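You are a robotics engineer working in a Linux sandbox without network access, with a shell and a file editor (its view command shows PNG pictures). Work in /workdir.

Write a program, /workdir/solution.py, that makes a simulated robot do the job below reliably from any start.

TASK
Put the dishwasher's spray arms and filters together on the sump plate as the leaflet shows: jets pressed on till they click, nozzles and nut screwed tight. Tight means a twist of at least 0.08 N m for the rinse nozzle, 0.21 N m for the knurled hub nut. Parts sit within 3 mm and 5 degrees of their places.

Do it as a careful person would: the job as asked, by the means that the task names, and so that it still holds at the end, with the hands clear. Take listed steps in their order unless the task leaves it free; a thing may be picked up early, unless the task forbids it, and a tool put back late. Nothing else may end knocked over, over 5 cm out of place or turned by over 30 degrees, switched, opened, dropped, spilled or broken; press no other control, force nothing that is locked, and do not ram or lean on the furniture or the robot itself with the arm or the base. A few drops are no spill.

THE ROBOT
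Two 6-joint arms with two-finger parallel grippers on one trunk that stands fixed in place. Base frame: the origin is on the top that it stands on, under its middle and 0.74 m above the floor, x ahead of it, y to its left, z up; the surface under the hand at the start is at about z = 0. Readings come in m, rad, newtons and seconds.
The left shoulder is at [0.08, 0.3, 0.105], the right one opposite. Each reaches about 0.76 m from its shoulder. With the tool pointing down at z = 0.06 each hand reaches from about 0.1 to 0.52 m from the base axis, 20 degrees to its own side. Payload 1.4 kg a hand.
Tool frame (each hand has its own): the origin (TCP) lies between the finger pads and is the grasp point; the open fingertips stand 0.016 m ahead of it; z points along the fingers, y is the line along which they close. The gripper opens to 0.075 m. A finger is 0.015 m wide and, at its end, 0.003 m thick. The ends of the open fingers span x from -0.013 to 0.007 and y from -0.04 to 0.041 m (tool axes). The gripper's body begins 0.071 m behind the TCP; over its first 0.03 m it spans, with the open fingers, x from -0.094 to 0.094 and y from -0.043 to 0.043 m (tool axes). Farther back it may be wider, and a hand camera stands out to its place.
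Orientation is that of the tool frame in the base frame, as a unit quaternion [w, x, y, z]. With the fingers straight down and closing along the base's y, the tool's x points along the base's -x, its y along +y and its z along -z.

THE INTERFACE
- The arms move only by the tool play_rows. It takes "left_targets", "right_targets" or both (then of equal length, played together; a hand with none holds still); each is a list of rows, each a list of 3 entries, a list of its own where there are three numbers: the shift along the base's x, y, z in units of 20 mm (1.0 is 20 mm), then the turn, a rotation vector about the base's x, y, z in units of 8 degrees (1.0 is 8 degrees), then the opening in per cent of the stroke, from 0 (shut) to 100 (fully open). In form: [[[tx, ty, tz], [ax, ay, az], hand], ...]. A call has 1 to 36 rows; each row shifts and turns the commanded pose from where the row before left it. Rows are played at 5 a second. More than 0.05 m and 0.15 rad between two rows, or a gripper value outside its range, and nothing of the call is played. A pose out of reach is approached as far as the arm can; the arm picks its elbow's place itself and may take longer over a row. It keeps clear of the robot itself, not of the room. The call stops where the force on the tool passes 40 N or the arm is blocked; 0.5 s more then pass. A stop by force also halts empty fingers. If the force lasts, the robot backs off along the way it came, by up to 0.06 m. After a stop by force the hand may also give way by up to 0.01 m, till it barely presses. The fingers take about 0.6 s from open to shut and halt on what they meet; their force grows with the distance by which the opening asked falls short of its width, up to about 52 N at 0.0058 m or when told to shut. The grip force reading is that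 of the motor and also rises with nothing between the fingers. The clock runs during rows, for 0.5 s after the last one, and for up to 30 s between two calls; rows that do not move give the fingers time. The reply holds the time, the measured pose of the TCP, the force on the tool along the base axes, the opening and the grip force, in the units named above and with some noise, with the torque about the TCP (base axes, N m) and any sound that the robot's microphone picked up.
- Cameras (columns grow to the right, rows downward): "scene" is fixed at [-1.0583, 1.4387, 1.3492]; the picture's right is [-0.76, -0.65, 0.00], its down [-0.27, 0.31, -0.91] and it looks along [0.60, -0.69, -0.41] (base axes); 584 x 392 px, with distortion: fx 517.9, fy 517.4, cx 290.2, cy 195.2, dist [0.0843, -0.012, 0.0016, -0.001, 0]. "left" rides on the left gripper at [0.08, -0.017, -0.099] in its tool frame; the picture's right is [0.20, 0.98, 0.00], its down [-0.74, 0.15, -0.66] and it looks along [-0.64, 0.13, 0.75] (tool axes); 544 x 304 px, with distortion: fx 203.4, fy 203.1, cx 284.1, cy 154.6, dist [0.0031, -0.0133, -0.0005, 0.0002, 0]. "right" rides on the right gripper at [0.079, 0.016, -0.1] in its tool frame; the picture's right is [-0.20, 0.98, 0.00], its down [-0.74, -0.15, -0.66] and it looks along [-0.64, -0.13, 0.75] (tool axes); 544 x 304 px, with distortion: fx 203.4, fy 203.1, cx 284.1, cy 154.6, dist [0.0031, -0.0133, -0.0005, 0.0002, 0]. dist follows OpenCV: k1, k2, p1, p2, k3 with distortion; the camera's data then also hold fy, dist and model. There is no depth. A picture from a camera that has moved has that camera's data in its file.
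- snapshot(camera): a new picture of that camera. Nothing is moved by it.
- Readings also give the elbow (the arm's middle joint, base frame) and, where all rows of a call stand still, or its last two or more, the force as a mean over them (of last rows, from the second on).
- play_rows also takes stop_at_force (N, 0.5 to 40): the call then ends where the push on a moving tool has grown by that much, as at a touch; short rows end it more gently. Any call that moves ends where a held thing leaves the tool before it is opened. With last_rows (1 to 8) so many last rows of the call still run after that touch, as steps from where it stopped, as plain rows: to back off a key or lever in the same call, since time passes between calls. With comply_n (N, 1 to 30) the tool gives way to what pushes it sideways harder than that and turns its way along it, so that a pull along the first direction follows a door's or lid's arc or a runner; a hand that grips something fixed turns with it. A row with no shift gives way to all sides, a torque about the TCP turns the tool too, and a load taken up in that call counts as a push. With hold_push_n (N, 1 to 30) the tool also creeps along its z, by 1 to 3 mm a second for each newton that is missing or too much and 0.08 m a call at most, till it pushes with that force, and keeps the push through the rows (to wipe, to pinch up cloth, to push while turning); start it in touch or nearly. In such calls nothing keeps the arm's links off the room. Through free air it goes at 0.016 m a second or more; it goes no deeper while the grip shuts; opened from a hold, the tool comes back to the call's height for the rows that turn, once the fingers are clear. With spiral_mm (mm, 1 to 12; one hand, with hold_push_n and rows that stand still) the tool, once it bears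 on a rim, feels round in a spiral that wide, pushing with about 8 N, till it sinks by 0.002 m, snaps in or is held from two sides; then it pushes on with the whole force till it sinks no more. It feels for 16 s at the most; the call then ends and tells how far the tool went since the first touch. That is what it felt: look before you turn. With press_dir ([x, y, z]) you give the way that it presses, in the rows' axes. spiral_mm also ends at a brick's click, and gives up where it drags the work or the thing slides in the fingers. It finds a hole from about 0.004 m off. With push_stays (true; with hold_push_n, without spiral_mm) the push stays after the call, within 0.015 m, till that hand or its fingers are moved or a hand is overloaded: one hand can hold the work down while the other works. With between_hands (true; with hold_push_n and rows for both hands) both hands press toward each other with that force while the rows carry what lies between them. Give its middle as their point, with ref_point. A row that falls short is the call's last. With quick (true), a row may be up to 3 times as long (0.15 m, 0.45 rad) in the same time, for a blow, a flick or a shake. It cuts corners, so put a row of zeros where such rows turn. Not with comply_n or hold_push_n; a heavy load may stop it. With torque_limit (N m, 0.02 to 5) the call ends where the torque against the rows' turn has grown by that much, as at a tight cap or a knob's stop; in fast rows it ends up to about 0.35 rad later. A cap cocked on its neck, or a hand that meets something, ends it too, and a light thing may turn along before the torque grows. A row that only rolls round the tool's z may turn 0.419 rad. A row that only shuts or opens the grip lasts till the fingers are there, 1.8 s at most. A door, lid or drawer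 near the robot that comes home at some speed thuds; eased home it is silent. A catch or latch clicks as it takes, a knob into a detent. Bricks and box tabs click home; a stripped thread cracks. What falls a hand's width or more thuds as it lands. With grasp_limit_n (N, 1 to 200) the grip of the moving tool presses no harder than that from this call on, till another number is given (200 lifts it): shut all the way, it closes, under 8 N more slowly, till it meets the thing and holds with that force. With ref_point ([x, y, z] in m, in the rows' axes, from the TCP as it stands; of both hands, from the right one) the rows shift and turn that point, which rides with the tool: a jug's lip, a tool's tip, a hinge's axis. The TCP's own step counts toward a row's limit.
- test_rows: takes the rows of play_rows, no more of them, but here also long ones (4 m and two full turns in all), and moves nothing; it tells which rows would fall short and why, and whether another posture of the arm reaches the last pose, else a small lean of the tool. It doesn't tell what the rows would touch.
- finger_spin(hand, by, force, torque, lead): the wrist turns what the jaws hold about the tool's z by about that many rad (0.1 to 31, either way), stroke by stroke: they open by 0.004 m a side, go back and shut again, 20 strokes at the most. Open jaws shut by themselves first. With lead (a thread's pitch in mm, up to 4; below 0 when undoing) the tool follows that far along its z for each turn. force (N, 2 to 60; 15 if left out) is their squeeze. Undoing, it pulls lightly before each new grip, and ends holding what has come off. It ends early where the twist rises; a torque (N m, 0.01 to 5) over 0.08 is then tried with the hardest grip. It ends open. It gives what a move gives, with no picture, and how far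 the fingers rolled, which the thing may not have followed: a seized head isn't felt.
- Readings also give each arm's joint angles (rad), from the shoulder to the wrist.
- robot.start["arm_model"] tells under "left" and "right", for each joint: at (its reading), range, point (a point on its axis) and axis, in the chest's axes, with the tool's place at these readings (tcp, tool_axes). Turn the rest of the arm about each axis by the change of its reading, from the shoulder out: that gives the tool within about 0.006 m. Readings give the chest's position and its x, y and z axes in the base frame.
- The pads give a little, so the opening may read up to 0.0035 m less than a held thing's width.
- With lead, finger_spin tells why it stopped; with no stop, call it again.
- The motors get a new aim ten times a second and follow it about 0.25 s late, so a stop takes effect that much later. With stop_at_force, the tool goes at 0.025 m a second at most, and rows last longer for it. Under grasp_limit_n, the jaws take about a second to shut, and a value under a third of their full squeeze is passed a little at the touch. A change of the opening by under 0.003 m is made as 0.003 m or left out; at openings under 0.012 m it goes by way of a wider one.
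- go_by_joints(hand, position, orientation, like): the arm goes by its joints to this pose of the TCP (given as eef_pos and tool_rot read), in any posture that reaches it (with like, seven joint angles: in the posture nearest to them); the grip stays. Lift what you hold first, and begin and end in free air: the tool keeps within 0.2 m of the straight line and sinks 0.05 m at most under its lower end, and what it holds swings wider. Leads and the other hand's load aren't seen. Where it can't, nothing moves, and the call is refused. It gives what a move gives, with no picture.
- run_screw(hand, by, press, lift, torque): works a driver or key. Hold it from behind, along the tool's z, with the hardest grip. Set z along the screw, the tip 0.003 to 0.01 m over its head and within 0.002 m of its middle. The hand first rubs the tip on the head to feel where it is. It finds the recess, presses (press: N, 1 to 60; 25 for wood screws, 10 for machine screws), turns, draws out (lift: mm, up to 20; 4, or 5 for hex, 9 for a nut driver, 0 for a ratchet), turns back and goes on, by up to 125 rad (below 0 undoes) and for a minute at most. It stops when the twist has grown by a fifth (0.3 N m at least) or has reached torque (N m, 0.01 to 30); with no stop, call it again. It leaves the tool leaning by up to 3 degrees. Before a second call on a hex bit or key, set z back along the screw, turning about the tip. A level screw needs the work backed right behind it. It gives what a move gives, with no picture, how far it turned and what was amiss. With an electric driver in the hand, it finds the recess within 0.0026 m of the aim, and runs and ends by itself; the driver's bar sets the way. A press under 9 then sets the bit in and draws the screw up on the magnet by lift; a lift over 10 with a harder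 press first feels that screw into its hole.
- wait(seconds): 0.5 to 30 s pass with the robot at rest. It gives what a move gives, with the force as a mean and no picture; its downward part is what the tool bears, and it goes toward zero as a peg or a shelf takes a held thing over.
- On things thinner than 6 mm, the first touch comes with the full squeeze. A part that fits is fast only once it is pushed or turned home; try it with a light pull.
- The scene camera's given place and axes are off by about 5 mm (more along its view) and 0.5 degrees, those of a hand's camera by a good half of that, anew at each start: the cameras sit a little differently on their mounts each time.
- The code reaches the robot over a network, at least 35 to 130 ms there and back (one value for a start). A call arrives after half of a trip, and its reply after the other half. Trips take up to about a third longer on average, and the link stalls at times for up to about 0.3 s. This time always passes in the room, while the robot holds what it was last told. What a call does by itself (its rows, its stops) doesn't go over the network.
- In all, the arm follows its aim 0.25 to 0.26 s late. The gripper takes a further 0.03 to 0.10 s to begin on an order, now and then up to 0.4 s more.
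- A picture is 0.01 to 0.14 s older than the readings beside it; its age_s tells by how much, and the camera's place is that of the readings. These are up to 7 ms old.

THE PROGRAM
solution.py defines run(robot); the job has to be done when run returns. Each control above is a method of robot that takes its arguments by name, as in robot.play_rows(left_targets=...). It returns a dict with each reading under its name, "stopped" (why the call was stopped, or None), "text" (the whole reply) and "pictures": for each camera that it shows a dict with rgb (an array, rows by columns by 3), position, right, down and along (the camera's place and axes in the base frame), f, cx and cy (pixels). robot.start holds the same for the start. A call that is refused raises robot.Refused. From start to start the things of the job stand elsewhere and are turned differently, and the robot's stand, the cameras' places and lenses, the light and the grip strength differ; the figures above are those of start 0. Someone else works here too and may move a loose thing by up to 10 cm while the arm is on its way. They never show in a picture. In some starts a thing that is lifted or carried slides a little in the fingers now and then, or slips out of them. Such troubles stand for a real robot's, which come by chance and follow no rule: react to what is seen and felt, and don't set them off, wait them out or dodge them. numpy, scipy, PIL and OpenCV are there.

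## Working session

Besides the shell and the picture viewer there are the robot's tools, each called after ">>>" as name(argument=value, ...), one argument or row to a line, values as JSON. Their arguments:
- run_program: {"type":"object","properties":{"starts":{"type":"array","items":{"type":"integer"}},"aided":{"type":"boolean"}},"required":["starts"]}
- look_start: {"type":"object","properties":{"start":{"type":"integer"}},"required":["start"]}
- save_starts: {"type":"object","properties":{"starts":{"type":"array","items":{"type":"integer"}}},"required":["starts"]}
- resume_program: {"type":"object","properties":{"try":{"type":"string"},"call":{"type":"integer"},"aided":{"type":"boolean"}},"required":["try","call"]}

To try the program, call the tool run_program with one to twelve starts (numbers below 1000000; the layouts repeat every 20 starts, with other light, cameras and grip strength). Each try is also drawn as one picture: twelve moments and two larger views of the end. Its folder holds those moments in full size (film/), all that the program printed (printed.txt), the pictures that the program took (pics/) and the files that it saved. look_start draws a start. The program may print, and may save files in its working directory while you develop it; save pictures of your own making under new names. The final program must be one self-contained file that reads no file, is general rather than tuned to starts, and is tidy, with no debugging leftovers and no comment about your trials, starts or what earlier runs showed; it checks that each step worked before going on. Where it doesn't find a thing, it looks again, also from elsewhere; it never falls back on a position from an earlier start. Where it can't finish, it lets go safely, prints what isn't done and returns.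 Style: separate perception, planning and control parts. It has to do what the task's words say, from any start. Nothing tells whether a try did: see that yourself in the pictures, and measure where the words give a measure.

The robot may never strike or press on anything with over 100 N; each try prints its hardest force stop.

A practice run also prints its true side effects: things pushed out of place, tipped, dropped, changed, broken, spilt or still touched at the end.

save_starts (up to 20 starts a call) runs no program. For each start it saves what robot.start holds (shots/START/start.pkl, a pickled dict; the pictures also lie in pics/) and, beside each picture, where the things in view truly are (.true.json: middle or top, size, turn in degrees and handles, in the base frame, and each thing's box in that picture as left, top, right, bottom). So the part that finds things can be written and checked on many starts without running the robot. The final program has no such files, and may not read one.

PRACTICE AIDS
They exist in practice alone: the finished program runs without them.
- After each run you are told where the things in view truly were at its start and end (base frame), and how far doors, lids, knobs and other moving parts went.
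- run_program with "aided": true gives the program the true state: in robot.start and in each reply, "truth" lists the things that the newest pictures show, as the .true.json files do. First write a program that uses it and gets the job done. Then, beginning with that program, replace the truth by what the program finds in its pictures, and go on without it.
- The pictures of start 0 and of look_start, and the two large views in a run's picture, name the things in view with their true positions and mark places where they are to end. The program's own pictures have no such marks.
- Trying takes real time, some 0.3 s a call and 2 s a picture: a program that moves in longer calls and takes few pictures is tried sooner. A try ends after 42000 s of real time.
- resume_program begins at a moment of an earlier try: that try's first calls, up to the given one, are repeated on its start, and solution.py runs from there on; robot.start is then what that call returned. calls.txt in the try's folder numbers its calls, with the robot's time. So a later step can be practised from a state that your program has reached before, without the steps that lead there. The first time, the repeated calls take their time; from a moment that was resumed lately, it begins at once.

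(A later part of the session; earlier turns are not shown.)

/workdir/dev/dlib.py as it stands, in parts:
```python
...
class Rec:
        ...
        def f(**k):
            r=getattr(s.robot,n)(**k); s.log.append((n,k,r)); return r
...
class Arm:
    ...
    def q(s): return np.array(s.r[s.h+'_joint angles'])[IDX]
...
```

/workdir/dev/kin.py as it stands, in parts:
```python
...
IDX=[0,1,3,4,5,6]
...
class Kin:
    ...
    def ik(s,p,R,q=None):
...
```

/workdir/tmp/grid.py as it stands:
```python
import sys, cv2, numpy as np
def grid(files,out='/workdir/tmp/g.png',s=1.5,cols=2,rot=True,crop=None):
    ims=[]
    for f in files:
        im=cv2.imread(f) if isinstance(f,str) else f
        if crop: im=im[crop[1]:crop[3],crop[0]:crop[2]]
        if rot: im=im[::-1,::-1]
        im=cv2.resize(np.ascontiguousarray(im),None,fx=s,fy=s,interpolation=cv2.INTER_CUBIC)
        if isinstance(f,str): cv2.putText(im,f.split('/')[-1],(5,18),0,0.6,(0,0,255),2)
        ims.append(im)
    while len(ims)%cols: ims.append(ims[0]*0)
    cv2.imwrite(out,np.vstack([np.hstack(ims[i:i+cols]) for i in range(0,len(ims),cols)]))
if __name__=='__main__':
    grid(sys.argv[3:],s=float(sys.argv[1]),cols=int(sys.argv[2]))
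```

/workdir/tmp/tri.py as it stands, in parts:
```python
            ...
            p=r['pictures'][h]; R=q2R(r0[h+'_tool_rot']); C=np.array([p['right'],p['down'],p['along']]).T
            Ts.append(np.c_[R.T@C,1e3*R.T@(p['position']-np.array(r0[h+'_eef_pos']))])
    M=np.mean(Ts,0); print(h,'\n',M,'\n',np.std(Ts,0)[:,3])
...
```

```bash
cd /workdir
cat > dev/vis.py <<'E'
import numpy as np, cv2
from scipy.spatial.transform import Rotation

def rot(v): return cv2.Rodrigues(np.asarray(v,float))[0]
def rotvec(R): return Rotation.from_matrix(R).as_rotvec()
def pose(R=np.eye(3),p=(0,0,0)):
    T=np.eye(4); T[:3,:3]=R; T[:3,3]=p; return T
def flat(x,y,z=0.,yaw=0.): return pose(rot([0,0,yaw]),(x,y,z))
def inv(T): return pose(T[:3,:3].T,-T[:3,:3].T@T[:3,3])
def apply(T,P): return np.asarray(P,float)@T[:3,:3].T+T[:3,3]
def twist(v): return pose(rot(v[3:]),v[:3])
def untwist(T): return np.r_[T[:3,3],rotvec(T[:3,:3])]

def segment(a,b,n):
    a=np.asarray(a,float); b=np.asarray(b,float)
    s=(np.arange(n)[:,None]+.5)/n
    return np.hstack([a+(b-a)*s,np.tile((b-a)/n,(n,1))])
def circle(x,y,z,r,n):
    a=(np.arange(n)+.5)*2*np.pi/n; c,s=np.cos(a),np.sin(a); d=2*np.pi*r/n
    return np.c_[x+r*c,y+r*s,np.full(n,z),-s*d,c*d,np.zeros(n)]

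class Round:
    def __init__(s,z0,z1,r0,r1=None,bore=0,at=(0,0),n=32,m=8,show='tbsiv'):
        s.z0,s.z1,s.r0,s.r1,s.bore,s.at,s.n,s.m,s.show=z0,z1,r0,r0 if r1 is None else r1,bore,np.array(at,float),n,m,show
    def edges(s,eye):
        x,y=s.at; out=[]
        if 't' in s.show: out.append(circle(x,y,s.z1,s.r1,s.n))
        if 'b' in s.show: out.append(circle(x,y,s.z0,s.r0,s.n))
        if s.bore and 'i' in s.show: out.append(circle(x,y,s.z1,s.bore,s.n))
        if s.bore and 'v' in s.show: out.append(circle(x,y,s.z0,s.bore,s.n))
        if 's' in s.show:
            d=eye[:2]-s.at; k=(s.r1-s.r0)/(s.z1-s.z0); c=(s.r0+k*(eye[2]-s.z0))/max(np.hypot(*d),1e-6)
            for sg in (1,-1):
                a=np.arctan2(d[1],d[0])+sg*np.arccos(np.clip(c,-1,1)); u=np.array([np.cos(a),np.sin(a)])
                e=segment(np.r_[s.at+s.r0*u,s.z0],np.r_[s.at+s.r1*u,s.z1],s.m)
                if abs(c)>=1: e[:,3:]=0
                out.append(e)
        return np.vstack(out) if out else np.zeros((0,6))
    def span(s,o,d,r0,r1):
        k=(r1-r0)/(s.z1-s.z0); ox,oy=o[:2]-s.at; rr=r0+k*(o[2]-s.z0); kd=k*d[:,2]
        a=d[:,0]**2+d[:,1]**2-kd**2; b=ox*d[:,0]+oy*d[:,1]-rr*kd; c=ox*ox+oy*oy-rr*rr
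        disc=b*b-a*c; q=np.sqrt(np.maximum(disc,0)); a=np.where(np.abs(a)<1e-9,1e-9,a)
        t0,t1=(-b-q)/a,(-b+q)/a
        lo=np.where(a>0,t0,np.where(kd>0,t0,-np.inf)); hi=np.where(a>0,t1,np.where(kd>0,np.inf,t1))
        return np.where(disc>0,lo,np.inf),hi
    def hides(s,o,d,skin=0.25):
        dz=np.where(np.abs(d[:,2])<1e-9,1e-9,d[:,2])
        ta,tb=(s.z0+skin*.2-o[2])/dz,(s.z1-skin*.2-o[2])/dz
        lo,hi=s.span(o,d,s.r0-skin,s.r1-skin)
        lo=np.maximum(np.maximum(lo,np.minimum(ta,tb)),0); hi=np.minimum(np.minimum(hi,np.maximum(ta,tb)),1)
        hit=hi>lo
        if s.bore:
            a,b=s.span(o,d,s.bore+skin,s.bore+skin); hit&=~((a<=lo)&(b>=hi))
        return hit

class Prism:
    def __init__(s,poly,z0,z1,n=8,m=4,show='tbs'):
        s.poly,s.z0,s.z1,s.show,s.m=np.array(poly,float),z0,z1,show,m
        s.n=np.broadcast_to(n,len(poly))
        e=np.roll(s.poly,-1,0)-s.poly; nr=np.c_[e[:,1],-e[:,0],np.zeros(len(e))]; nr/=np.linalg.norm(nr,axis=1)[:,None]
        s.N=np.vstack([nr,[0,0,1],[0,0,-1]]); s.D=np.r_[(nr[:,:2]*s.poly).sum(1),z1,-z0]
    def edges(s,eye):
        out=[]
        for a,b,n in zip(s.poly,np.roll(s.poly,-1,0),s.n):
            if 't' in s.show and n: out.append(segment([*a,s.z1],[*b,s.z1],n))
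            if 'b' in s.show and n: out.append(segment([*a,s.z0],[*b,s.z0],n))
            if 's' in s.show: out.append(segment([*a,s.z0],[*a,s.z1],s.m))
        return np.vstack(out) if out else np.zeros((0,6))
    def hides(s,o,d,skin=0.1):
        den=d@s.N.T; den=np.where(np.abs(den)<1e-9,1e-9,den); t=(s.D-skin-s.N@o)/den
        return np.minimum(np.where(den>0,t,np.inf).min(1),1)>np.maximum(np.where(den<0,t,-np.inf).max(1),0)

class Marks:
    def __init__(s,e): s.e=e
    def edges(s,eye): return s.e
    def hides(s,o,d): return np.zeros(len(d),bool)

class Picture:
    def __init__(s,d):
        s.rgb=d['rgb']; s.h,s.w=s.rgb.shape[:2]
        s.f=np.array([d['f'],d.get('fy',d['f'])]); s.c=np.array([d['cx'],d['cy']]); s.dist=np.array(d['dist'],float)
        C=np.array([d['right'],d['down'],d['along']]).T
        s.read=pose(Rotation.from_matrix(C).as_matrix(),1e3*np.array(d['position']))
        s.img=cv2.GaussianBlur(s.rgb.astype(np.float32),(0,0),0.5)
    def project(s,P):
        z=np.maximum(P[:,2],1.); x,y=P[:,0]/z,P[:,1]/z; r=x*x+y*y; rr=np.minimum(r,3.)
        k1,k2,p1,p2,k3=s.dist; g=1+rr*(k1+rr*(k2+rr*k3))
        return np.c_[x*g+2*p1*x*y+p2*(r+2*x*x),y*g+p1*(r+2*y*y)+2*p2*x*y]*s.f+s.c
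    def rays(s,uv):
        K=np.array([[s.f[0],0,s.c[0]],[0,s.f[1],s.c[1]],[0,0,1]])
        n=cv2.undistortPoints(np.asarray(uv,float).reshape(-1,1,2),K,s.dist)[:,0]
        return np.c_[n,np.ones(len(n))]
    def slopes(s,uv,nrm,reach,step=0.5):
        "colour change along each normal, at offsets -reach..reach"
        t=np.arange(-reach-step,reach+step*1.5,step); tan=nrm[:,::-1]*[1,-1]; acc=0
        for k in (-0.8,0,0.8):
            g=(uv+k*tan)[:,None]+t[None,:,None]*nrm[:,None]
            acc=acc+cv2.remap(s.img,g.astype(np.float32),None,cv2.INTER_CUBIC,borderMode=cv2.BORDER_REPLICATE)
        return t[1:-1],(acc[:,2:]-acc[:,:-2])/(6*step)
    def nearest_edge(s,uv,nrm,reach):
        t,g=s.slopes(uv,nrm,reach+0.5); m=np.sqrt((g*g).mean(2))
        a,b,c=m[:,:-2],m[:,1:-1],m[:,2:]; t=t[1:-1]
        pk=(b>=a)&(b>c)
        off=t+0.25*(a-c)/np.minimum(a-2*b+c,-1e-6)
        k=np.argmax(np.where(pk,b*np.exp(-0.5*(off/(0.6*reach))**2),0),1); i=np.arange(len(uv))
        return np.where(pk[i,k],off[i,k],0),np.where(pk[i,k],b[i,k],0),g[i,k+1].mean(1)
E
cat > tmp/fing.py <<'E'
import sys; sys.path.insert(0,'dev'); sys.path.insert(0,'tmp')
from vis import *; import pickle
np.set_printoptions(suppress=True,linewidth=200,precision=2)
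from scipy.optimize import least_squares
MOUNT={'left':pose(Rotation.from_matrix([[.2033,-.7386,-.6428],[.9791,.1534,.1335],[0,-.6565,.7543]]).as_matrix(),(79.5,-16.5,-99.6)),
'right':pose(Rotation.from_matrix([[-.2033,-.7386,-.6428],[.9791,-.1534,-.1335],[0,-.6565,.7543]]).as_matrix(),(79.5,16.2,-99.3))}
data=[]
def add(key,h,r,p):
    pic=Picture(p); q=r[h+'_tool_rot']; T=pose(Rotation.from_quat([q[1],q[2],q[3],q[0]]).as_matrix(),1e3*np.array(r[h+'_eef_pos']))
    data.append((key,h,pic,r[h+'_finger_gap']*1e3,inv(T)@pic.read))
for i in range(20):
    s=pickle.load(open(f'shots/{i}/start.pkl','rb'))
    for h in MOUNT: add((i,h),h,s,s['pictures'][h])
for h in MOUNT:
    X=np.array([d[4] for d in data if d[1]==h]); print(h,X.mean(0)[:3],X.std(0)[:3,3])
    print(np.degrees(np.std([rotvec(x[:3,:3].T@X[0,:3,:3]) for x in X],0)))
log=pickle.load(open('runs/006_start3/log.pkl','rb')); r0=None;c=0
for n,k,r in log:
    if 'left_eef_pos' in r: r0=r
    if n=='snapshot' and c<10: c+=1; add((3,k['camera']),k['camera'],r0,r['pictures'][k['camera']])
pickle.dump(data,open('tmp/fing.pkl','wb'))
E
python3 tmp/fing.py
```

```text
left [[   0.2    -0.74   -0.64   78.81]
 [   0.98    0.15    0.13  -16.41]
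 [  -0.     -0.66    0.75 -100.16]] [0.45 0.49 0.21]
[0.08 0.08 0.07]
right [[ -0.2   -0.74  -0.64  78.89]
 [  0.98  -0.15  -0.13  16.18]
 [  0.    -0.66   0.75 -98.96]] [0.83 0.7  0.21]
[0.08 0.06 0.06]
```

```bash
cd /workdir; cat > tmp/f2.py <<'E'
import sys; sys.path.insert(0,'dev')
from vis import *; import pickle
from kin import Kin,IDX
np.set_printoptions(suppress=True,linewidth=200,precision=2)
data=pickle.load(open('tmp/fing.pkl','rb'))
R0={h:[d for d in data if d[1]==h][0][4][:3,:3] for h in ('left','right')}
for d in data[1:20:2]+data[40:]: print(d[0],d[4][:3,3],np.degrees(rotvec(d[4][:3,:3]@R0[d[1]].T)))
log=pickle.load(open('runs/006_start3/log.pkl','rb')); k=Kin(log[0][2],'right'); E=[]
for n,kw,r in log:
    if n=='play_rows' and 'right_targets' in kw:
        q=np.array(r['right_joint angles'])[IDX]; rq=r['right_tool_rot']; R=Rotation.from_quat([*rq[1:],rq[0]]).as_matrix()
        E.append((k.ik(np.array(r['right_eef_pos']),R,q)-q)*1e3)
print(np.mean(E,0),np.std(E,0))
E
python3 tmp/f2.py
```

```text
(0, 'right') [ 77.3   15.7  -98.93] [0. 0. 0.]
(1, 'right') [ 77.68  16.65 -99.2 ] [ 0.08 -0.09 -0.12]
(2, 'right') [ 79.44  17.08 -98.71] [ 0.12 -0.24 -0.05]
(3, 'right') [ 79.7   15.4  -98.72] [ 0.06 -0.13 -0.11]
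(4, 'right') [ 79.58  16.76 -99.11] [ 0.02 -0.19 -0.11]
(5, 'right') [ 79.6   16.9  -98.58] [ 0.15 -0.1  -0.03]
(6, 'right') [ 78.3   16.9  -98.93] [-0.13 -0.1  -0.12]
(7, 'right') [ 79.11  15.7  -99.25] [ 0.19 -0.07 -0.12]
(8, 'right') [ 79.46  15.29 -98.99] [ 0.11 -0.16 -0.26]
(9, 'right') [ 78.71  15.   -99.1 ] [ 0.14 -0.24 -0.09]
(3, 'left') [  79.14  -16.75 -100.36] [-0.11  0.04 -0.08]
(3, 'left') [  79.05  -16.83 -100.11] [-0.11 -0.05 -0.09]
(3, 'left') [  79.16  -16.61 -100.05] [-0.04 -0.1  -0.02]
(3, 'left') [  79.41  -16.94 -100.04] [-0.1  -0.05 -0.07]
(3, 'left') [  79.51  -16.94 -100.2 ] [-0.1  -0.04 -0.12]
(3, 'right') [ 79.01  15.26 -98.73] [ 0.03  0.03 -0.18]
(3, 'right') [ 79.17  15.39 -98.58] [ 0.02 -0.07 -0.09]
(3, 'right') [ 79.07  15.4  -98.6 ] [ 0.02 -0.07 -0.09]
(3, 'right') [ 79.17  15.39 -98.58] [ 0.03 -0.06 -0.08]
(3, 'right') [ 79.18  15.35 -98.56] [ 0.07 -0.12 -0.16]
[ 0.08  0.05  0.87 -0.73 -0.24  0.29] [0.73 1.17 1.02 1.43 0.96 0.86]
```

```bash
cd /workdir; cat > tmp/f3.py <<'E'
import sys; sys.path.insert(0,'dev'); sys.path.insert(0,'tmp')
from vis import *; import pickle
from grid import grid
np.set_printoptions(suppress=True,linewidth=200,precision=2)
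data=pickle.load(open('tmp/fing.pkl','rb'))
# initial vertices: back-project clicks of start 3 right with a guess of the mount error
ref=data[45]; M=ref[4].copy(); M[:3,3]+=[-2,-2.3,0]
def ray(X,Y): return M[:3,:3]@ref[2].rays([[499.5-X/4,303.5-Y/4]])[0]
def on(X,Y,sg,ax,val):
    d=ray(X,Y); o=M[:3,3]-[0,sg*37.5,0]; return o+d*(val-o[ax])/d[ax]
A=[on(78,299,1,0,6),on(140,382,1,0,6),on(510,642,1,0,6),on(597,743,1,0,6),on(612,738,1,1,0),on(611,680,1,1,0),on(490,115,1,1,0),on(337,272,1,1,0)]
B=[on(1440,148,-1,0,6),on(1372,285,-1,0,6),on(1165,528,-1,0,6),on(1087,657,-1,0,6),on(1070,658,-1,1,0),on(1050,608,-1,1,0),on(1016,183,-1,1,0),on(1281,162,-1,1,0)]
V=np.array([A,B]); print(V)
LINES=[(0,1,6),(1,2,24),(2,3,8),(3,4,1),(4,5,4),(5,6,24),(7,4,24)]
def pts(V,gap):
    out=[]
    for f,sg in enumerate((1,-1)):
        W=V[f]+[0,sg*gap/2,0]
        for a,b,n in LINES: 
            d=W[b]-W[a]; m=0.08 if n>1 else 0
            out.append(segment(W[a]+m*d,W[b]-m*d,n))
    return np.vstack(out)
lid=np.concatenate([[f*10+i]*n for f in (0,1) for i,(a,b,n) in enumerate(LINES)])
keys=sorted({d[0] for d in data}); X={k:np.zeros(6) for k in keys}; X[(3,'right')][:3]=[-2,-2.3,0]
def cam(d,x): return inv(pose(rot(x[3:])@d[4][:3,:3],d[4][:3,3]+x[:3]))
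def geo(d,x,V):
    e=pts(V,d[3]); T=cam(d,x); uv=d[2].project(apply(T,e[:,:3])); t=d[2].project(apply(T,e[:,:3]+e[:,3:]*.1))-uv
    t/=np.linalg.norm(t,axis=1)[:,None]; return uv,t[:,::-1]*[1,-1]
def valid(d,x):
    ey=d[4][1,3]+x[1]; v=np.ones(len(lid),bool)
    for f,sg in enumerate((1,-1)):
        seen=sg*(sg*d[3]/2-ey)>2
        v[(lid==f*10+4)|(lid==f*10+5)]=seen and d[3]>20; v[lid==f*10+6]=(not seen) and d[3]>20 and sg*(sg*d[3]/2-ey)<-0.5
    return v
# coarse search
for d in data[:40]:
    if d[0]==(3,'right'): continue
    g=cv2.GaussianBlur(np.log(d[2].rgb.mean(2).astype(np.float32)+20),(0,0),1.2); gx,gy=cv2.Sobel(g,-1,1,0),cv2.Sobel(g,-1,0,1); best=(-1,)
    for dx in np.arange(-7,7.1,1):
      for dy in np.arange(-7,7.1,1):
        for dz in np.arange(-6,6.1,2):
            x=np.r_[dx,dy,dz,0,0,0]
            if (dx,dy,dz)==(-7,-7,-6): e=pts(V,75)[valid(d,x*0)]; _,n=geo(d,x*0,V); n=n[valid(d,x*0)]; P=apply(cam(d,x*0),e[:,:3])
            uv=np.round(d[2].project(P-d[4][:3,:3].T@x[:3])).astype(int); uv[:,1]=uv[:,1].clip(0,303)
            sc=np.abs(gx[uv[:,1],uv[:,0]]*n[:,0]+gy[uv[:,1],uv[:,0]]*n[:,1]).mean()
            if sc>best[0]: best=(sc,x)
    X[d[0]]=best[1]
V0=V.copy(); free=np.ones(V.shape,bool); free[:,4:,1]=False
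for it,reach in enumerate([4,3,3,2,2,1.5,1.5,1.5,1.5,1.5]):
    nv=free.sum(); N=nv+6*len(keys); H=np.zeros((N,N)); b=np.zeros(N); rr=[]
    for d in data:
        x=X[d[0]]; uv,n=geo(d,x,V); off,st,_=d[2].nearest_edge(uv,n,reach)
        w=valid(d,x)*np.minimum(st/12,1)**2/(1+(off/(reach*.3))**2)/0.3**2; rr+=list(off[(st>8)&valid(d,x)])
        J=[]
        for i in np.argwhere(free):
            W=V.copy(); W[tuple(i)]+=.01; J.append(((geo(d,x,W)[0]-uv)*n).sum(1)/.01)
        for i in range(6):
            y=x.copy(); y[i]+=1e-4; J.append(((geo(d,y,V)[0]-uv)*n).sum(1)/1e-4)
        J=np.array(J).T; k=keys.index(d[0]); ix=np.r_[:nv,nv+6*k:nv+6*k+6]
        H[np.ix_(ix,ix)]+=J.T@(J*w[:,None]); b[ix]+=J.T@(w*off)
    pr=np.r_[np.full(nv,1/8**2),np.tile([1/2.**2]*3+[1/.005**2]*3,len(keys))]; cur=np.r_[(V-V0)[free],np.concatenate([X[k] for k in keys])]
    dx=np.linalg.solve(H+np.diag(pr),b-pr*cur); V[free]+=dx[:nv]
    for i,k in enumerate(keys): X[k]=X[k]+dx[nv+6*i:nv+6*i+6]
    print(it,np.median(np.abs(rr))*1.48)
print(V); XX=np.array([X[k] for k in keys]); XX[:,3:]*=57.3
for j in (0,1): print(XX[j::2].mean(0),XX[j::2].std(0))
print(X[(1,'left')],X[(1,'right')],X[(3,'left')],X[(3,'right')])
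pickle.dump((V,X),open('tmp/fingfit.pkl','wb'))
E
python3 tmp/f3.py
```

```text
[[[  6.    24.42 -65.97]
  [  6.    24.48 -58.15]
  [  6.     6.47 -16.72]
  [  6.     1.98   9.61]
  [  4.8    0.    10.78]
  [ -5.97   0.    10.28]
  [-50.17  -0.   -58.98]
  [ 17.53   0.   -71.23]]

 [[  6.   -21.29 -68.13]
  [  6.   -21.23 -53.94]
  [  6.    -7.17 -19.52]
  [  6.    -2.03   9.1 ]
  [  4.5    0.    10.81]
  [ -5.64   0.     9.63]
  [-48.04   0.   -44.82]
  [ 11.55  -0.   -70.38]]]
0 0.9838387697935104
1 0.3719934356212616
2 0.3162936818599701
3 0.2906325042247772
4 0.27353941679000854
5 0.2490129801630974
6 0.23019331812858582
7 0.22892774343490602
8 0.22471173405647277
9 0.2277588081359863
[[[  5.48  26.17 -65.15]
  [  9.42  22.62 -53.8 ]
  [  8.88   7.1  -14.98]
  [  8.56   2.21  13.85]
  [  7.94   0.    11.15]
  [ -4.88   0.    10.29]
  [-51.97  -0.   -58.22]
  [ 17.53   0.   -71.23]]

 [[  4.87 -24.52 -66.78]
  [ 10.38 -18.56 -49.63]
  [  9.32  -5.58 -16.15]
  [  7.02  -3.94   1.9 ]
  [  8.57   0.    17.94]
  [ -7.77   0.    18.25]
  [-49.37   0.   -44.08]
  [ -0.07  -0.   -69.37]]]
[ 1.16  0.51 -0.96 -0.13 -0.05 -0.51] [2.32 1.63 2.47 0.22 0.13 0.17]
[-1.18  1.36  0.86 -0.35  0.05  0.62] [2.31 2.38 2.42 0.19 0.23 0.23]
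[-0.06 -0.88  3.72 -0.   -0.   -0.01] [-0.47 -1.8   4.38 -0.01 -0.    0.01] [ 2.12  1.81 -5.66  0.01 -0.    0.  ] [-1.39 -2.58  3.39 -0.01  0.01  0.  ]
```

```bash
cd /workdir; python3 - <<'E'
s=open('tmp/f3.py').read()
s=s.replace("def pts(V,gap):\n    out=[]","def pts(V,gap,h='right'):\n    out=[]; mi=np.array([1,1 if h=='right' else -1,1])")
s=s.replace("W=V[f]+[0,sg*gap/2,0]","W=(V[f]+[0,sg*gap/2,0])*mi")
s=s.replace("e=pts(V,d[3]);","e=pts(V,d[3],d[1]);").replace("e=pts(V,75)[","e=pts(V,75,d[1])[")
s=s.replace("ey=d[4][1,3]+x[1];","ey=(d[4][1,3]+x[1])*(1 if d[1]=='right' else -1);")
s=s.replace("print(V)\nLINES","\nLINES").replace("print(it,np.median","it==9 and print(it,np.median")
s+='''
ims=[]
for d in (data[0],data[3],data[42],data[43],data[47],data[48]):
    im=cv2.resize(d[2].rgb[:,:,::-1],None,fx=3,fy=3,interpolation=cv2.INTER_CUBIC); uv,n=geo(d,X[d[0]],V)
    for p,v in zip(uv,valid(d,X[d[0]])): cv2.circle(im,tuple(np.round((p*3+1)*16).astype(int)),20,(0,255,0) if v else (0,0,255),-1,cv2.LINE_AA,4)
    ims.append(im[330:830,420:1400] if d[3]>70 else im[330:830,420:1400])
grid(ims,s=0.9,cols=2)
'''
open('tmp/f3.py','w').write(s)
E
python3 tmp/f3.py
```

```text
9 0.1678227224946022
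[[[  6.86  24.29 -65.84]
  [  6.51  24.6  -54.57]
  [  6.89   6.88 -12.72]
  [  6.52   3.9    5.39]
  [  7.69   0.    20.33]
  [-14.22   0.    10.55]
  [-50.09  -0.   -58.95]
  [  0.29   0.   -70.88]]

 [[  5.61 -24.81 -67.73]
  [  7.31 -23.01 -49.61]
  [  7.76  -7.15 -13.37]
  [  7.84  -2.83  10.1 ]
  [  9.37   0.    13.57]
  [ -5.19   0.    13.76]
  [-47.56   0.   -45.14]
  [ 11.55  -0.   -70.38]]]
[ 0.35  0.45  0.77 -0.09  0.05 -0.32] [2.39 1.8  2.36 0.17 0.13 0.16]
[-0.32 -0.69 -0.87 -0.28 -0.05 -0.07] [2.38 2.41 2.55 0.19 0.23 0.18]
[-0.81 -0.63  5.45 -0.    0.   -0.  ] [ 0.38 -4.14  2.76 -0.01 -0.   -0.  ] [ 1.32  0.2  -3.    0.   -0.   -0.  ] [-0.63 -3.23  3.37 -0.01  0.    0.  ]
```

View /workdir/tmp/g.png

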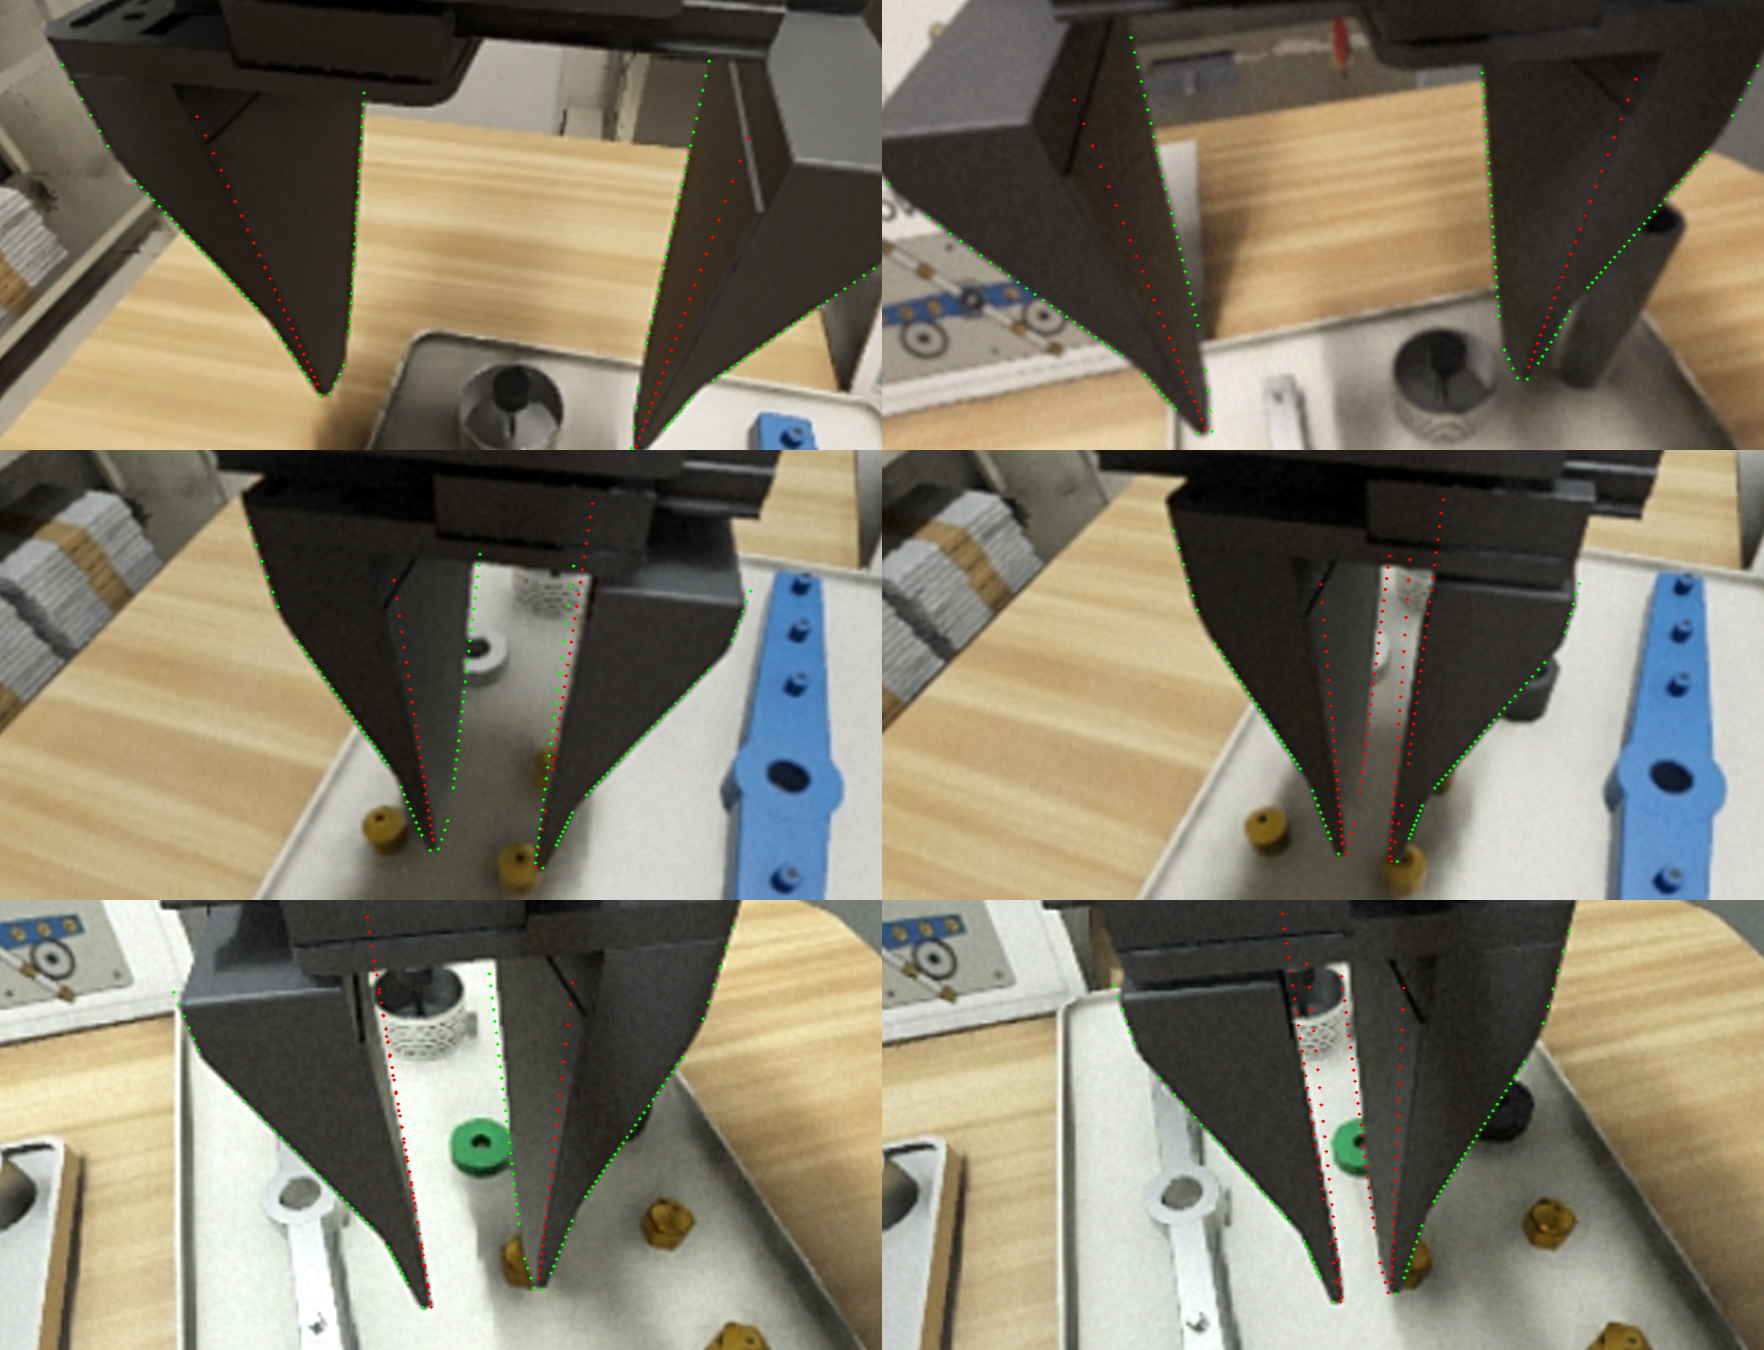

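```bash
cd /workdir; python3 - <<'E'
s=open('tmp/f3.py').read()
s=s.replace("V=np.array([A,B]); ","""
def build(p):
    xf,yh,zh,yl,zl,yt,yi,xt,xb,yb,yn,yh2,zh2,yc,yc2,xn=p; o=[]
    for sg,a,b,c in ((1,yh,zh,yc),(-1,yh2,zh2,yc2)):
        o.append(np.array([[xf,c,-66],[xf,a,b],[xf,yl,zl],[xf,yt,16],[xf,yi,16],[xt,yi,16],[xb,yb,-45],[xn,yn,-45]])*[1,sg,1])
    return np.array(o)
V=np.array([7,24.5,-54,7,-13,2.5,.3,-5,-45,.3,.3,23,-50,24.3,24.5,7.])
""")
s=s.replace("    out=[]; mi=","    V=build(V); out=[]; mi=").replace("free=np.ones(V.shape,bool); free[:,4:,1]=False","free=np.ones(V.shape,bool)")
s=s.replace("=seen and d[3]>20;","=seen and d[3]>10;").replace("(not seen) and d[3]>20","(not seen) and d[3]>10")
s=s.replace("X[(3,'right')][:3]=[-2,-2.3,0]","").replace("    if d[0]==(3,'right'): continue\n","")
s=s.replace("[4,3,3,2,2,1.5,1.5,1.5,1.5,1.5]","[4,4,4,3,3,3,2,2,2,1.5,1.5,1.5]").replace("it==9","it==11")
open('tmp/f3.py','w').write(s)
E
python3 tmp/f3.py
```

```text
11 0.16988398984074593
[  6.97  24.8  -52.8    7.26 -10.67   2.52  -0.22  -6.31 -59.04   2.68   2.48  22.72 -47.49  24.6   22.72   4.85]
[ 0.36  0.34  2.77 -0.06  0.05 -0.12] [2.34 1.5  2.41 0.17 0.13 0.23]
[-0.31 -0.62  1.21 -0.29 -0.06 -0.29] [2.4  2.09 2.6  0.19 0.22 0.18]
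[-0.73 -0.32  7.51  0.    0.    0.  ] [ 0.23 -3.42  5.02 -0.   -0.   -0.  ] [ 1.35  0.13 -1.06  0.   -0.   -0.  ] [-0.84 -2.95  5.23 -0.01  0.   -0.  ]
```

View /workdir/tmp/g.png

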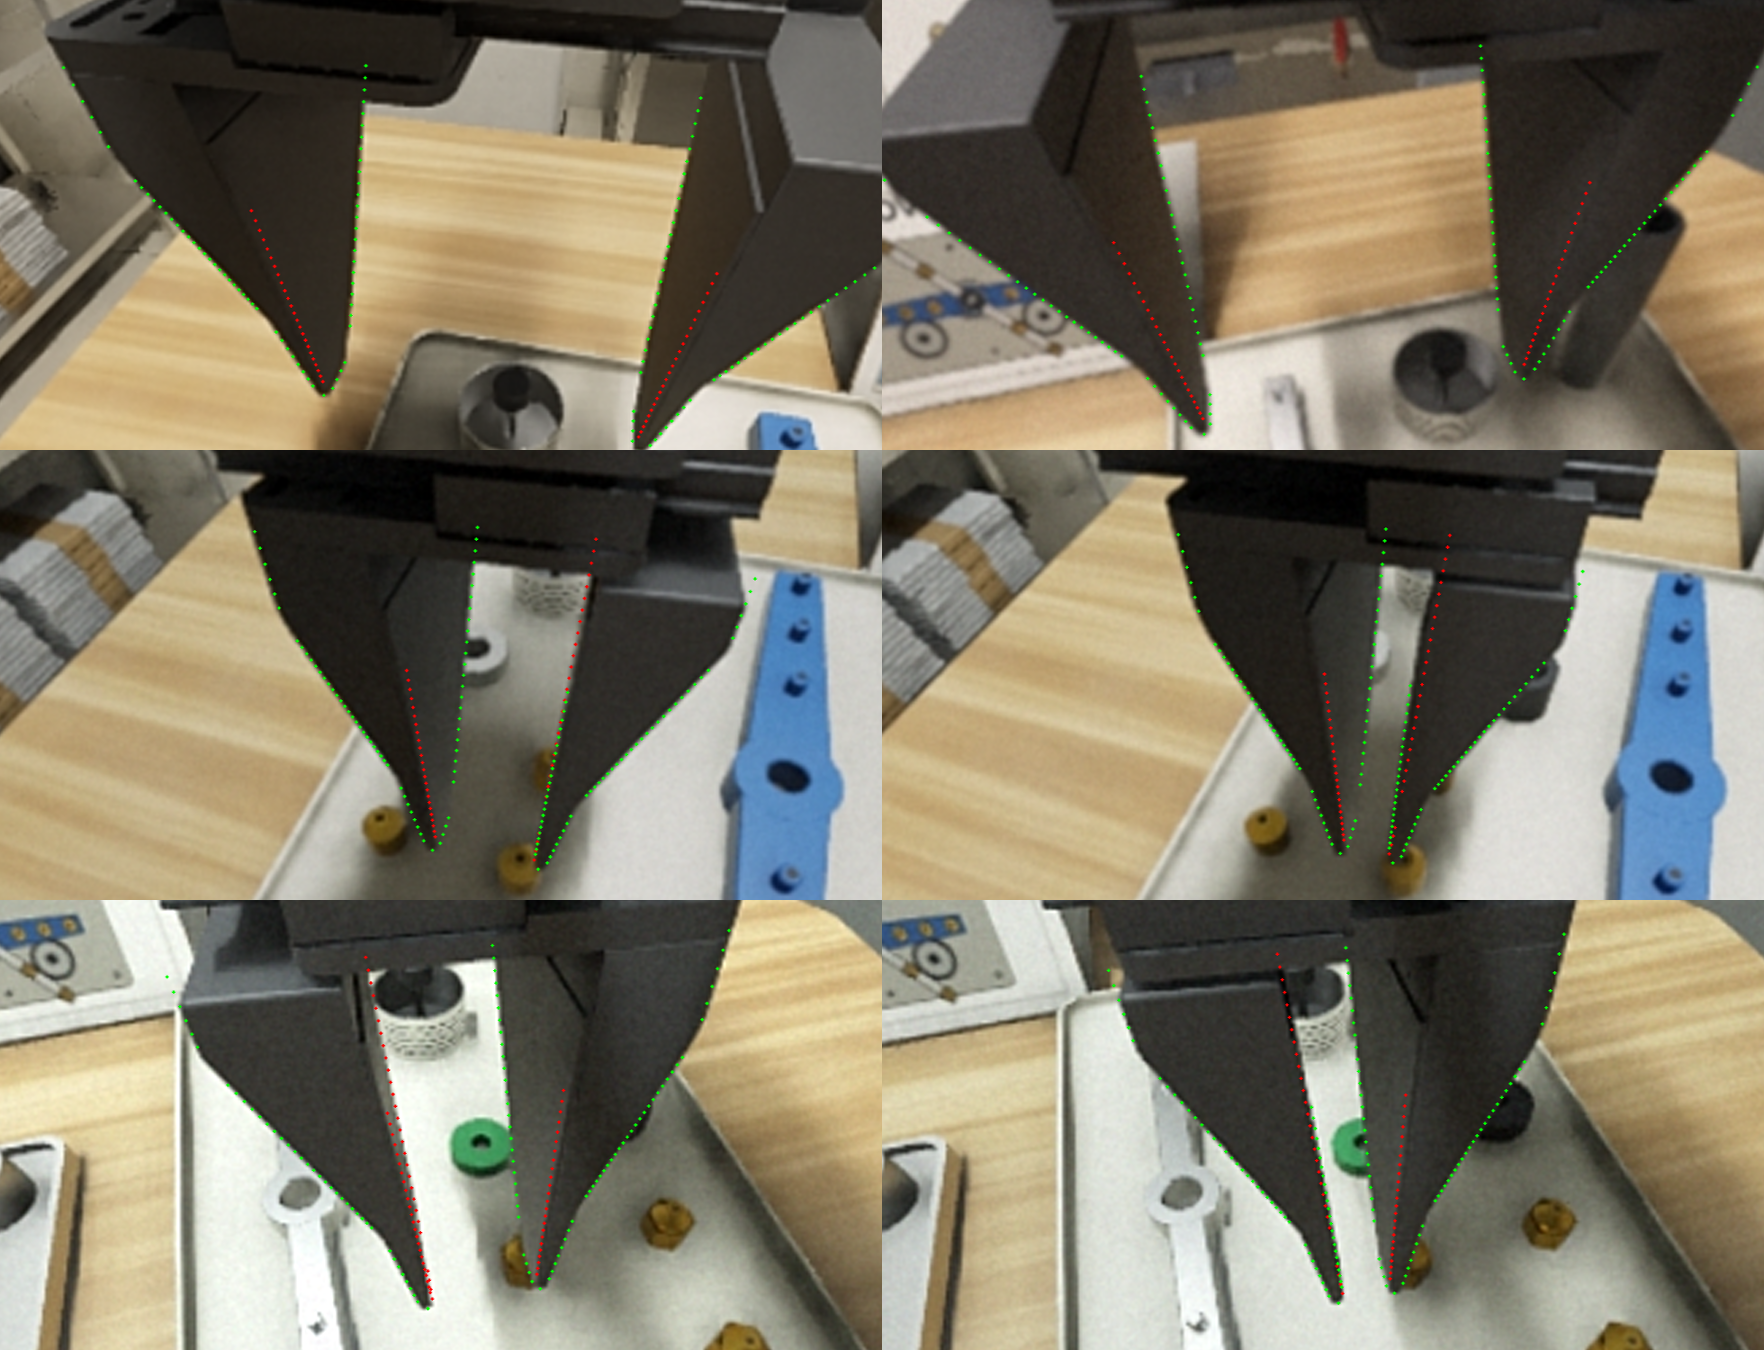

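```bash
cd /workdir; cat >> dev/vis.py <<'E'

from scipy.spatial import ConvexHull
class Hull(Prism):
    def __init__(s,pts):
        eq=np.unique(np.round(ConvexHull(pts).equations,5),axis=0); s.N,s.D=eq[:,:3],-eq[:,3]; s.pts=np.array(pts)
    def edges(s,eye): return np.zeros((0,6))

def finger(h,gap,sg):
    "vertices; sg=+1 is the finger on the camera's side"
    top,kink=((24.6,-68),(24.8,-54.8)) if sg>0 else ((22.7,-68),(22.7,-49.5))
    V=np.array([[7,*top],[7,*kink],[7,7.26,-12.7],[7,2.52,14],[7,-.22,14],[-6.3,-.22,14],[-59,2.68,-47],[5,2.5,-47]])
    return (V+[0,gap/2,0])*[1,sg*(1 if h=='right' else -1),1]
def hand_solids(h,gap):
    out=[]
    for sg in (1,-1):
        V=finger(h,gap,sg); s=sg*(1 if h=='right' else -1)
        mid=V[5]+(V[6]-V[5])*26.7/61; nin=V[4]+(V[7]-V[4])*26.7/61
        out.append(Hull([V[2],V[3],V[4],V[5],V[5]+[0,2.5*s,0],mid,mid+[0,5*s,0],nin]))
        up=V[5]+(V[6]-V[5])*82/61
        out.append(Hull([V[0],V[1],V[2],mid,mid+[0,5*s,0],nin,up,up+[0,20*s,0],V[7]+[1,0,-21]]))
    w=max(54,gap/2+26)
    out.append(Prism([(-80,-w),(7.5,-w),(7.5,w),(-80,w)],-110,-66))
    return out
def finger_marks(h,gap,eye):
    out=[]
    for sg in (1,-1):
        V=finger(h,gap,sg); lines=[(1,2,24),(2,3,10),(3,4,1)]
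        if gap>50 or sg<0: lines+=[(4,5,4),(5,6,24)]
        for a,b,n in lines:
            d=(V[b]-V[a])*(0.08 if n>1 else 0); out.append(segment(V[a]+d,V[b]-d*(3 if b==6 else 1),n))
    return Marks(np.vstack(out))
def rounded(a,b,r,k=3):
    P=[]
    for i,(sx,sy) in enumerate(((1,1),(-1,1),(-1,-1),(1,-1))):
        for t in np.linspace(0,np.pi/2,k+1)+i*np.pi/2: P.append((sx*(a-r)+r*np.cos(t),sy*(b-r)+r*np.sin(t)))
    return P
def outline(poly,z,n):
    return np.vstack([segment([*a,z],[*b,z],k) for a,b,k in zip(poly,poly[1:]+poly[:1],n) if k])
E
cat > dev/models.py <<'E'
from vis import *
G0={
'plate':dict(a=85,b=160,rc=10,hr=12,tr=3,zf=9,sx=-30,sy=68,sR=26,sr=23,sz=22,dr=18,px=56,py=-129,pR=15.5,pr=12.5,pz=30,c0=20,cz0=14,cz=26,bR=14,bz=52,shR=7,shz=122,thR=4.5,thz=138,kx=70,ky=145),
'tray':dict(a=145,b=105,rc=12,h=10,t=3),
'jet':dict(R=8,h=12,r=3.5,H=17,hole=1.5),
'nozzle':dict(R=9.8,h=11,c=7.5,r=3,H=17),
'bush':dict(R=15,h=12,r=7.5),
'sleeve':dict(R=12.5,h=24,r=7.5),
'collar':dict(R=13.5,h=8,r=4.5),
'nut':dict(R=15.5,h=16,r=4.5),
'pipe':dict(R=12,h=93,r=9),
'cup':dict(R=22.3,h=26,kR=7,k0=32,k1=42),
'wash':dict(R=19,h=18,r=7.5,L=125,w0=15,w1=10,hb=18,s1=50,s2=80,s3=110,sR=4,sh=26),
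'rinse':dict(R=14,h=14,r=7.5,L=118,w=7,hb=12,s1=55,s2=108,sR=3,sh=22),
}
class P(dict):
    __getattr__=dict.__getitem__
def build(kind,g):
    g=P(g)
    if kind=='plate':
        n=[1,1,1,40,1,1,1,70]*2
        S=[Prism(rounded(g.a,g.b,g.rc),0,g.zf,n=n,show='b'),Marks(outline(rounded(g.a,g.b,g.rc),g.hr,n)),Marks(outline(rounded(g.a-g.tr,g.b-g.tr,g.rc-g.tr),g.hr,n))]
        for s in (1,-1):
            S+=[Round(g.zf,g.sz,g.sR,bore=g.sr,at=(g.sx,s*g.sy),n=48,m=4),Marks(circle(g.sx,s*g.sy,g.zf+.3,g.dr,40))]
        S+=[Round(g.zf,g.pz,g.pR,bore=g.pr,at=(g.px,g.py),n=32,m=6)]
        S+=[Round(g.zf,g.cz0,g.c0,show='bs',m=2),Round(g.cz0,g.cz,g.c0,g.bR,show='s',m=4),Round(g.cz,g.bz,g.bR,show='ts'),Round(g.bz,g.shz,g.shR,m=30,n=20),Round(g.shz,g.thz,g.thR,n=16,show='ts')]
        S+=[Marks(circle(x,y,g.zf+.5,3,8)) for x in (g.kx,-g.kx) for y in (g.ky,-g.ky)]
        return S
    if kind=='tray':
        n=[1,1,1,50,1,1,1,40]*2
        return [Marks(outline(rounded(g.a,g.b,g.rc),g.h,n)),Prism(rounded(g.a,g.b,g.rc),0,3.9,n=n,show='b')]
    if kind=='jet': return [Round(0,g.h,g.R,n=28,m=6),Round(g.h,g.H,g.R,g.r,show='ts',n=12,m=3),Marks(circle(0,0,g.H,g.hole,6))]
    if kind=='nozzle':
        a=np.arange(6)*np.pi/3
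        return [Prism(np.c_[np.cos(a),np.sin(a)]*g.R,0,g.h,n=5),Round(g.h,g.H,g.c,g.r,n=14,m=3)]
    if kind in('bush','sleeve','collar','nut'): return [Round(0,g.h,g.R,bore=g.r,n=40,m=6)]
    if kind=='pipe': return [Round(0,g.h,g.R,bore=g.r,n=30,m=30,show='tbsi')]
    if kind=='cup': return [Round(0,g.h,g.R,bore=g.R-.8,n=48,show='tbs'),Round(g.k0,g.k1,g.kR,n=20,m=4)]
    if kind=='wash':
        S=[Round(0,g.h,g.R,bore=g.r,n=40,m=4)]
        for s in (1,-1):
            S+=[Prism(np.array([(11,-g.w0),(g.L,-g.w1),(g.L,g.w1),(11,g.w0)])*s,0,g.hb,n=[40,8,40,0],show='tb')]
            S+=[Round(g.hb,g.sh,g.sR,at=(s*x,0),n=14,m=3) for x in (g.s1,g.s2,g.s3)]
        return S
    if kind=='rinse':
        S=[Round(0,g.h,g.R,bore=g.r,n=36,m=4)]
        for s in (1,-1):
            S+=[Prism(np.array([(12,-g.w),(g.L,-g.w),(g.L,g.w),(12,g.w)])*s,0,g.hb,n=[40,6,40,0],show='tb')]
            S+=[Round(g.hb,g.sh,g.sR,at=(s*x,0),n=12,m=4) for x in (g.s1,g.s2)]
        return S
NAMES={'sump plate':'plate','filter cup':'cup','overflow pipe':'pipe','bearing bush':'bush','wash arm':'wash','spacer sleeve':'sleeve','rinse arm':'rinse','top collar':'collar','knurled hub nut':'nut','wash jet':'jet','rinse nozzle':'nozzle'}
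E
cat > dev/ba.py <<'E'
import sys; sys.path.insert(0,'/workdir/dev'); sys.path.insert(0,'/workdir/tmp')
from models import *; import pickle, copy
from grid import grid
np.set_printoptions(suppress=True,linewidth=200,precision=2)
def tool_read(r,h):
    q=r[h+'_tool_rot']; return pose(Rotation.from_quat([q[1],q[2],q[3],q[0]]).as_matrix(),1e3*np.array(r[h+'_eef_pos']))
class V: pass
def load(run,start):
    log=pickle.load(open(f'/workdir/runs/{run}/log.pkl','rb')); _,X=pickle.load(open('/workdir/tmp/fingfit.pkl','rb')); out=[]; r0=log[0][2]
    M={}
    for h in ('left','right'):
        m=inv(tool_read(r0,h))@Picture(r0['pictures'][h]).read; x=X[(start,h)]; M[h]=(m,pose(rot(x[3:])@m[:3,:3],m[:3,3]+x[:3]-[0,0,2]))
    for i,(n,k,r) in enumerate(log):
        if 'left_eef_pos' in r: r0=r
        if n=='snapshot' and k['camera']!='scene':
            v=V(); v.run=run; v.i=i; v.h=h=k['camera']; v.pic=Picture(r['pictures'][h]); v.gap=r0[h+'_finger_gap']*1e3; v.mread,v.mount=M[h]; v.r=r0
            v.T=v.pic.read@inv(v.mread)@v.mount; v.hand=hand_solids(h,v.gap); v.start=log[0][2]
            t=[x for x in r.get('truth',[]) if x['name']=='sump plate']; v.plate=t[0]['centre'] if t else None
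            out.append(v)
    return out,log[0][2]['truth']
def visible(v,things,j,solids):
    k,T=things[j]; eye=apply(inv(T),v.T[:3,3]); e=np.vstack([s.edges(eye) for s in solids[k]])
    C=inv(v.T)@T; P=apply(C,e[:,:3]); uv=v.pic.project(P); t=v.pic.project(P+e[:,3:]@C[:3,:3].T*.1)-uv; L=np.linalg.norm(t,axis=1)*10
    ok=(P[:,2]>20)&(uv[:,0]>4)&(uv[:,1]>4)&(uv[:,0]<v.pic.w-5)&(uv[:,1]<v.pic.h-5)&(L>.05)&(np.hypot(P[:,0],P[:,1])<1.6*P[:,2])
    W=apply(T,e[:,:3])
    for k2,T2,S in [(k2,T2,solids[k2]) for k2,T2 in things]+[(None,v.T@inv(v.mount),v.hand)]:
        if not ok.any(): break
        Ti=inv(T2); o=apply(Ti,v.T[:3,3]); ix=np.flatnonzero(ok); d=apply(Ti,W[ix])-o
        if k2 not in (None,'plate','tray','wash','rinse'):
            c=np.array([0,0,20])-o
            if np.linalg.norm(np.cross(d/np.linalg.norm(d,axis=1)[:,None],c),axis=1).min()>(80 if k2=='pipe' else 35): continue
        hid=np.zeros(len(ix),bool)
        for s in S: hid|=s.hides(o,d) if k2 else s.hides(o,d,-1.5)
        ok[ix[hid]]=False
    return ok,e,P,uv,t[:,::-1]*[1,-1]/np.maximum(L/10,1e-9)[:,None],L
def overlay(v,things,solids,s=3):
    im=cv2.resize(v.pic.rgb[:,:,::-1],None,fx=s,fy=s,interpolation=cv2.INTER_CUBIC)
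    for j in range(len(things)):
        ok,e,P,uv,n,L=visible(v,things,j,solids)
        for p in uv[ok]: cv2.circle(im,tuple(np.round(((p+.5)*s-.5)*16).astype(int)),14,(0,0,255),-1,cv2.LINE_AA,4)
    return im
def things_of(truth):
    th=[]
    for t in truth:
        k=NAMES[t['name']]; c=np.array(t['centre'])*1e3
        if k=='nozzle': continue
        th.append((k,flat(c[0],c[1],0 if k=='plate' else 4,np.radians(t['yaw']+(90 if k=='plate' else 0)))))
    th+=[('nozzle',flat(x,y,4,0)) for x in (245,300) for y in (-342,-402)]
    th+=[('tray',flat(345,300)),('tray',flat(345,-335))]
    return th
E
cat > tmp/b0.py <<'E'
import sys; sys.path.insert(0,'dev')
from ba import *
views,truth=load('006_start3',3); things=things_of(truth); solids={k:build(k,g) for k,g in G0.items()}
sel=[v for v in views if v.gap>70]
print([(i,v.h[0]) for i,v in enumerate(sel)])
grid([overlay(sel[i],things,solids) for i in (0,1,6,12,18,20)],s=0.55,cols=2)
E
python3 tmp/b0.py
```

```text
[(0, 'l'), (1, 'r'), (2, 'r'), (3, 'r'), (4, 'r'), (5, 'r'), (6, 'r'), (7, 'r'), (8, 'r'), (9, 'r'), (10, 'r'), (11, 'r'), (12, 'r'), (13, 'r'), (14, 'r'), (15, 'r'), (16, 'r'), (17, 'r'), (18, 'r'), (19, 'r'), (20, 'r'), (21, 'r'), (22, 'r'), (23, 'r'), (24, 'r'), (25, 'r'), (26, 'l'), (27, 'l'), (28, 'l'), (29, 'l'), (30, 'l'), (31, 'l')]
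```

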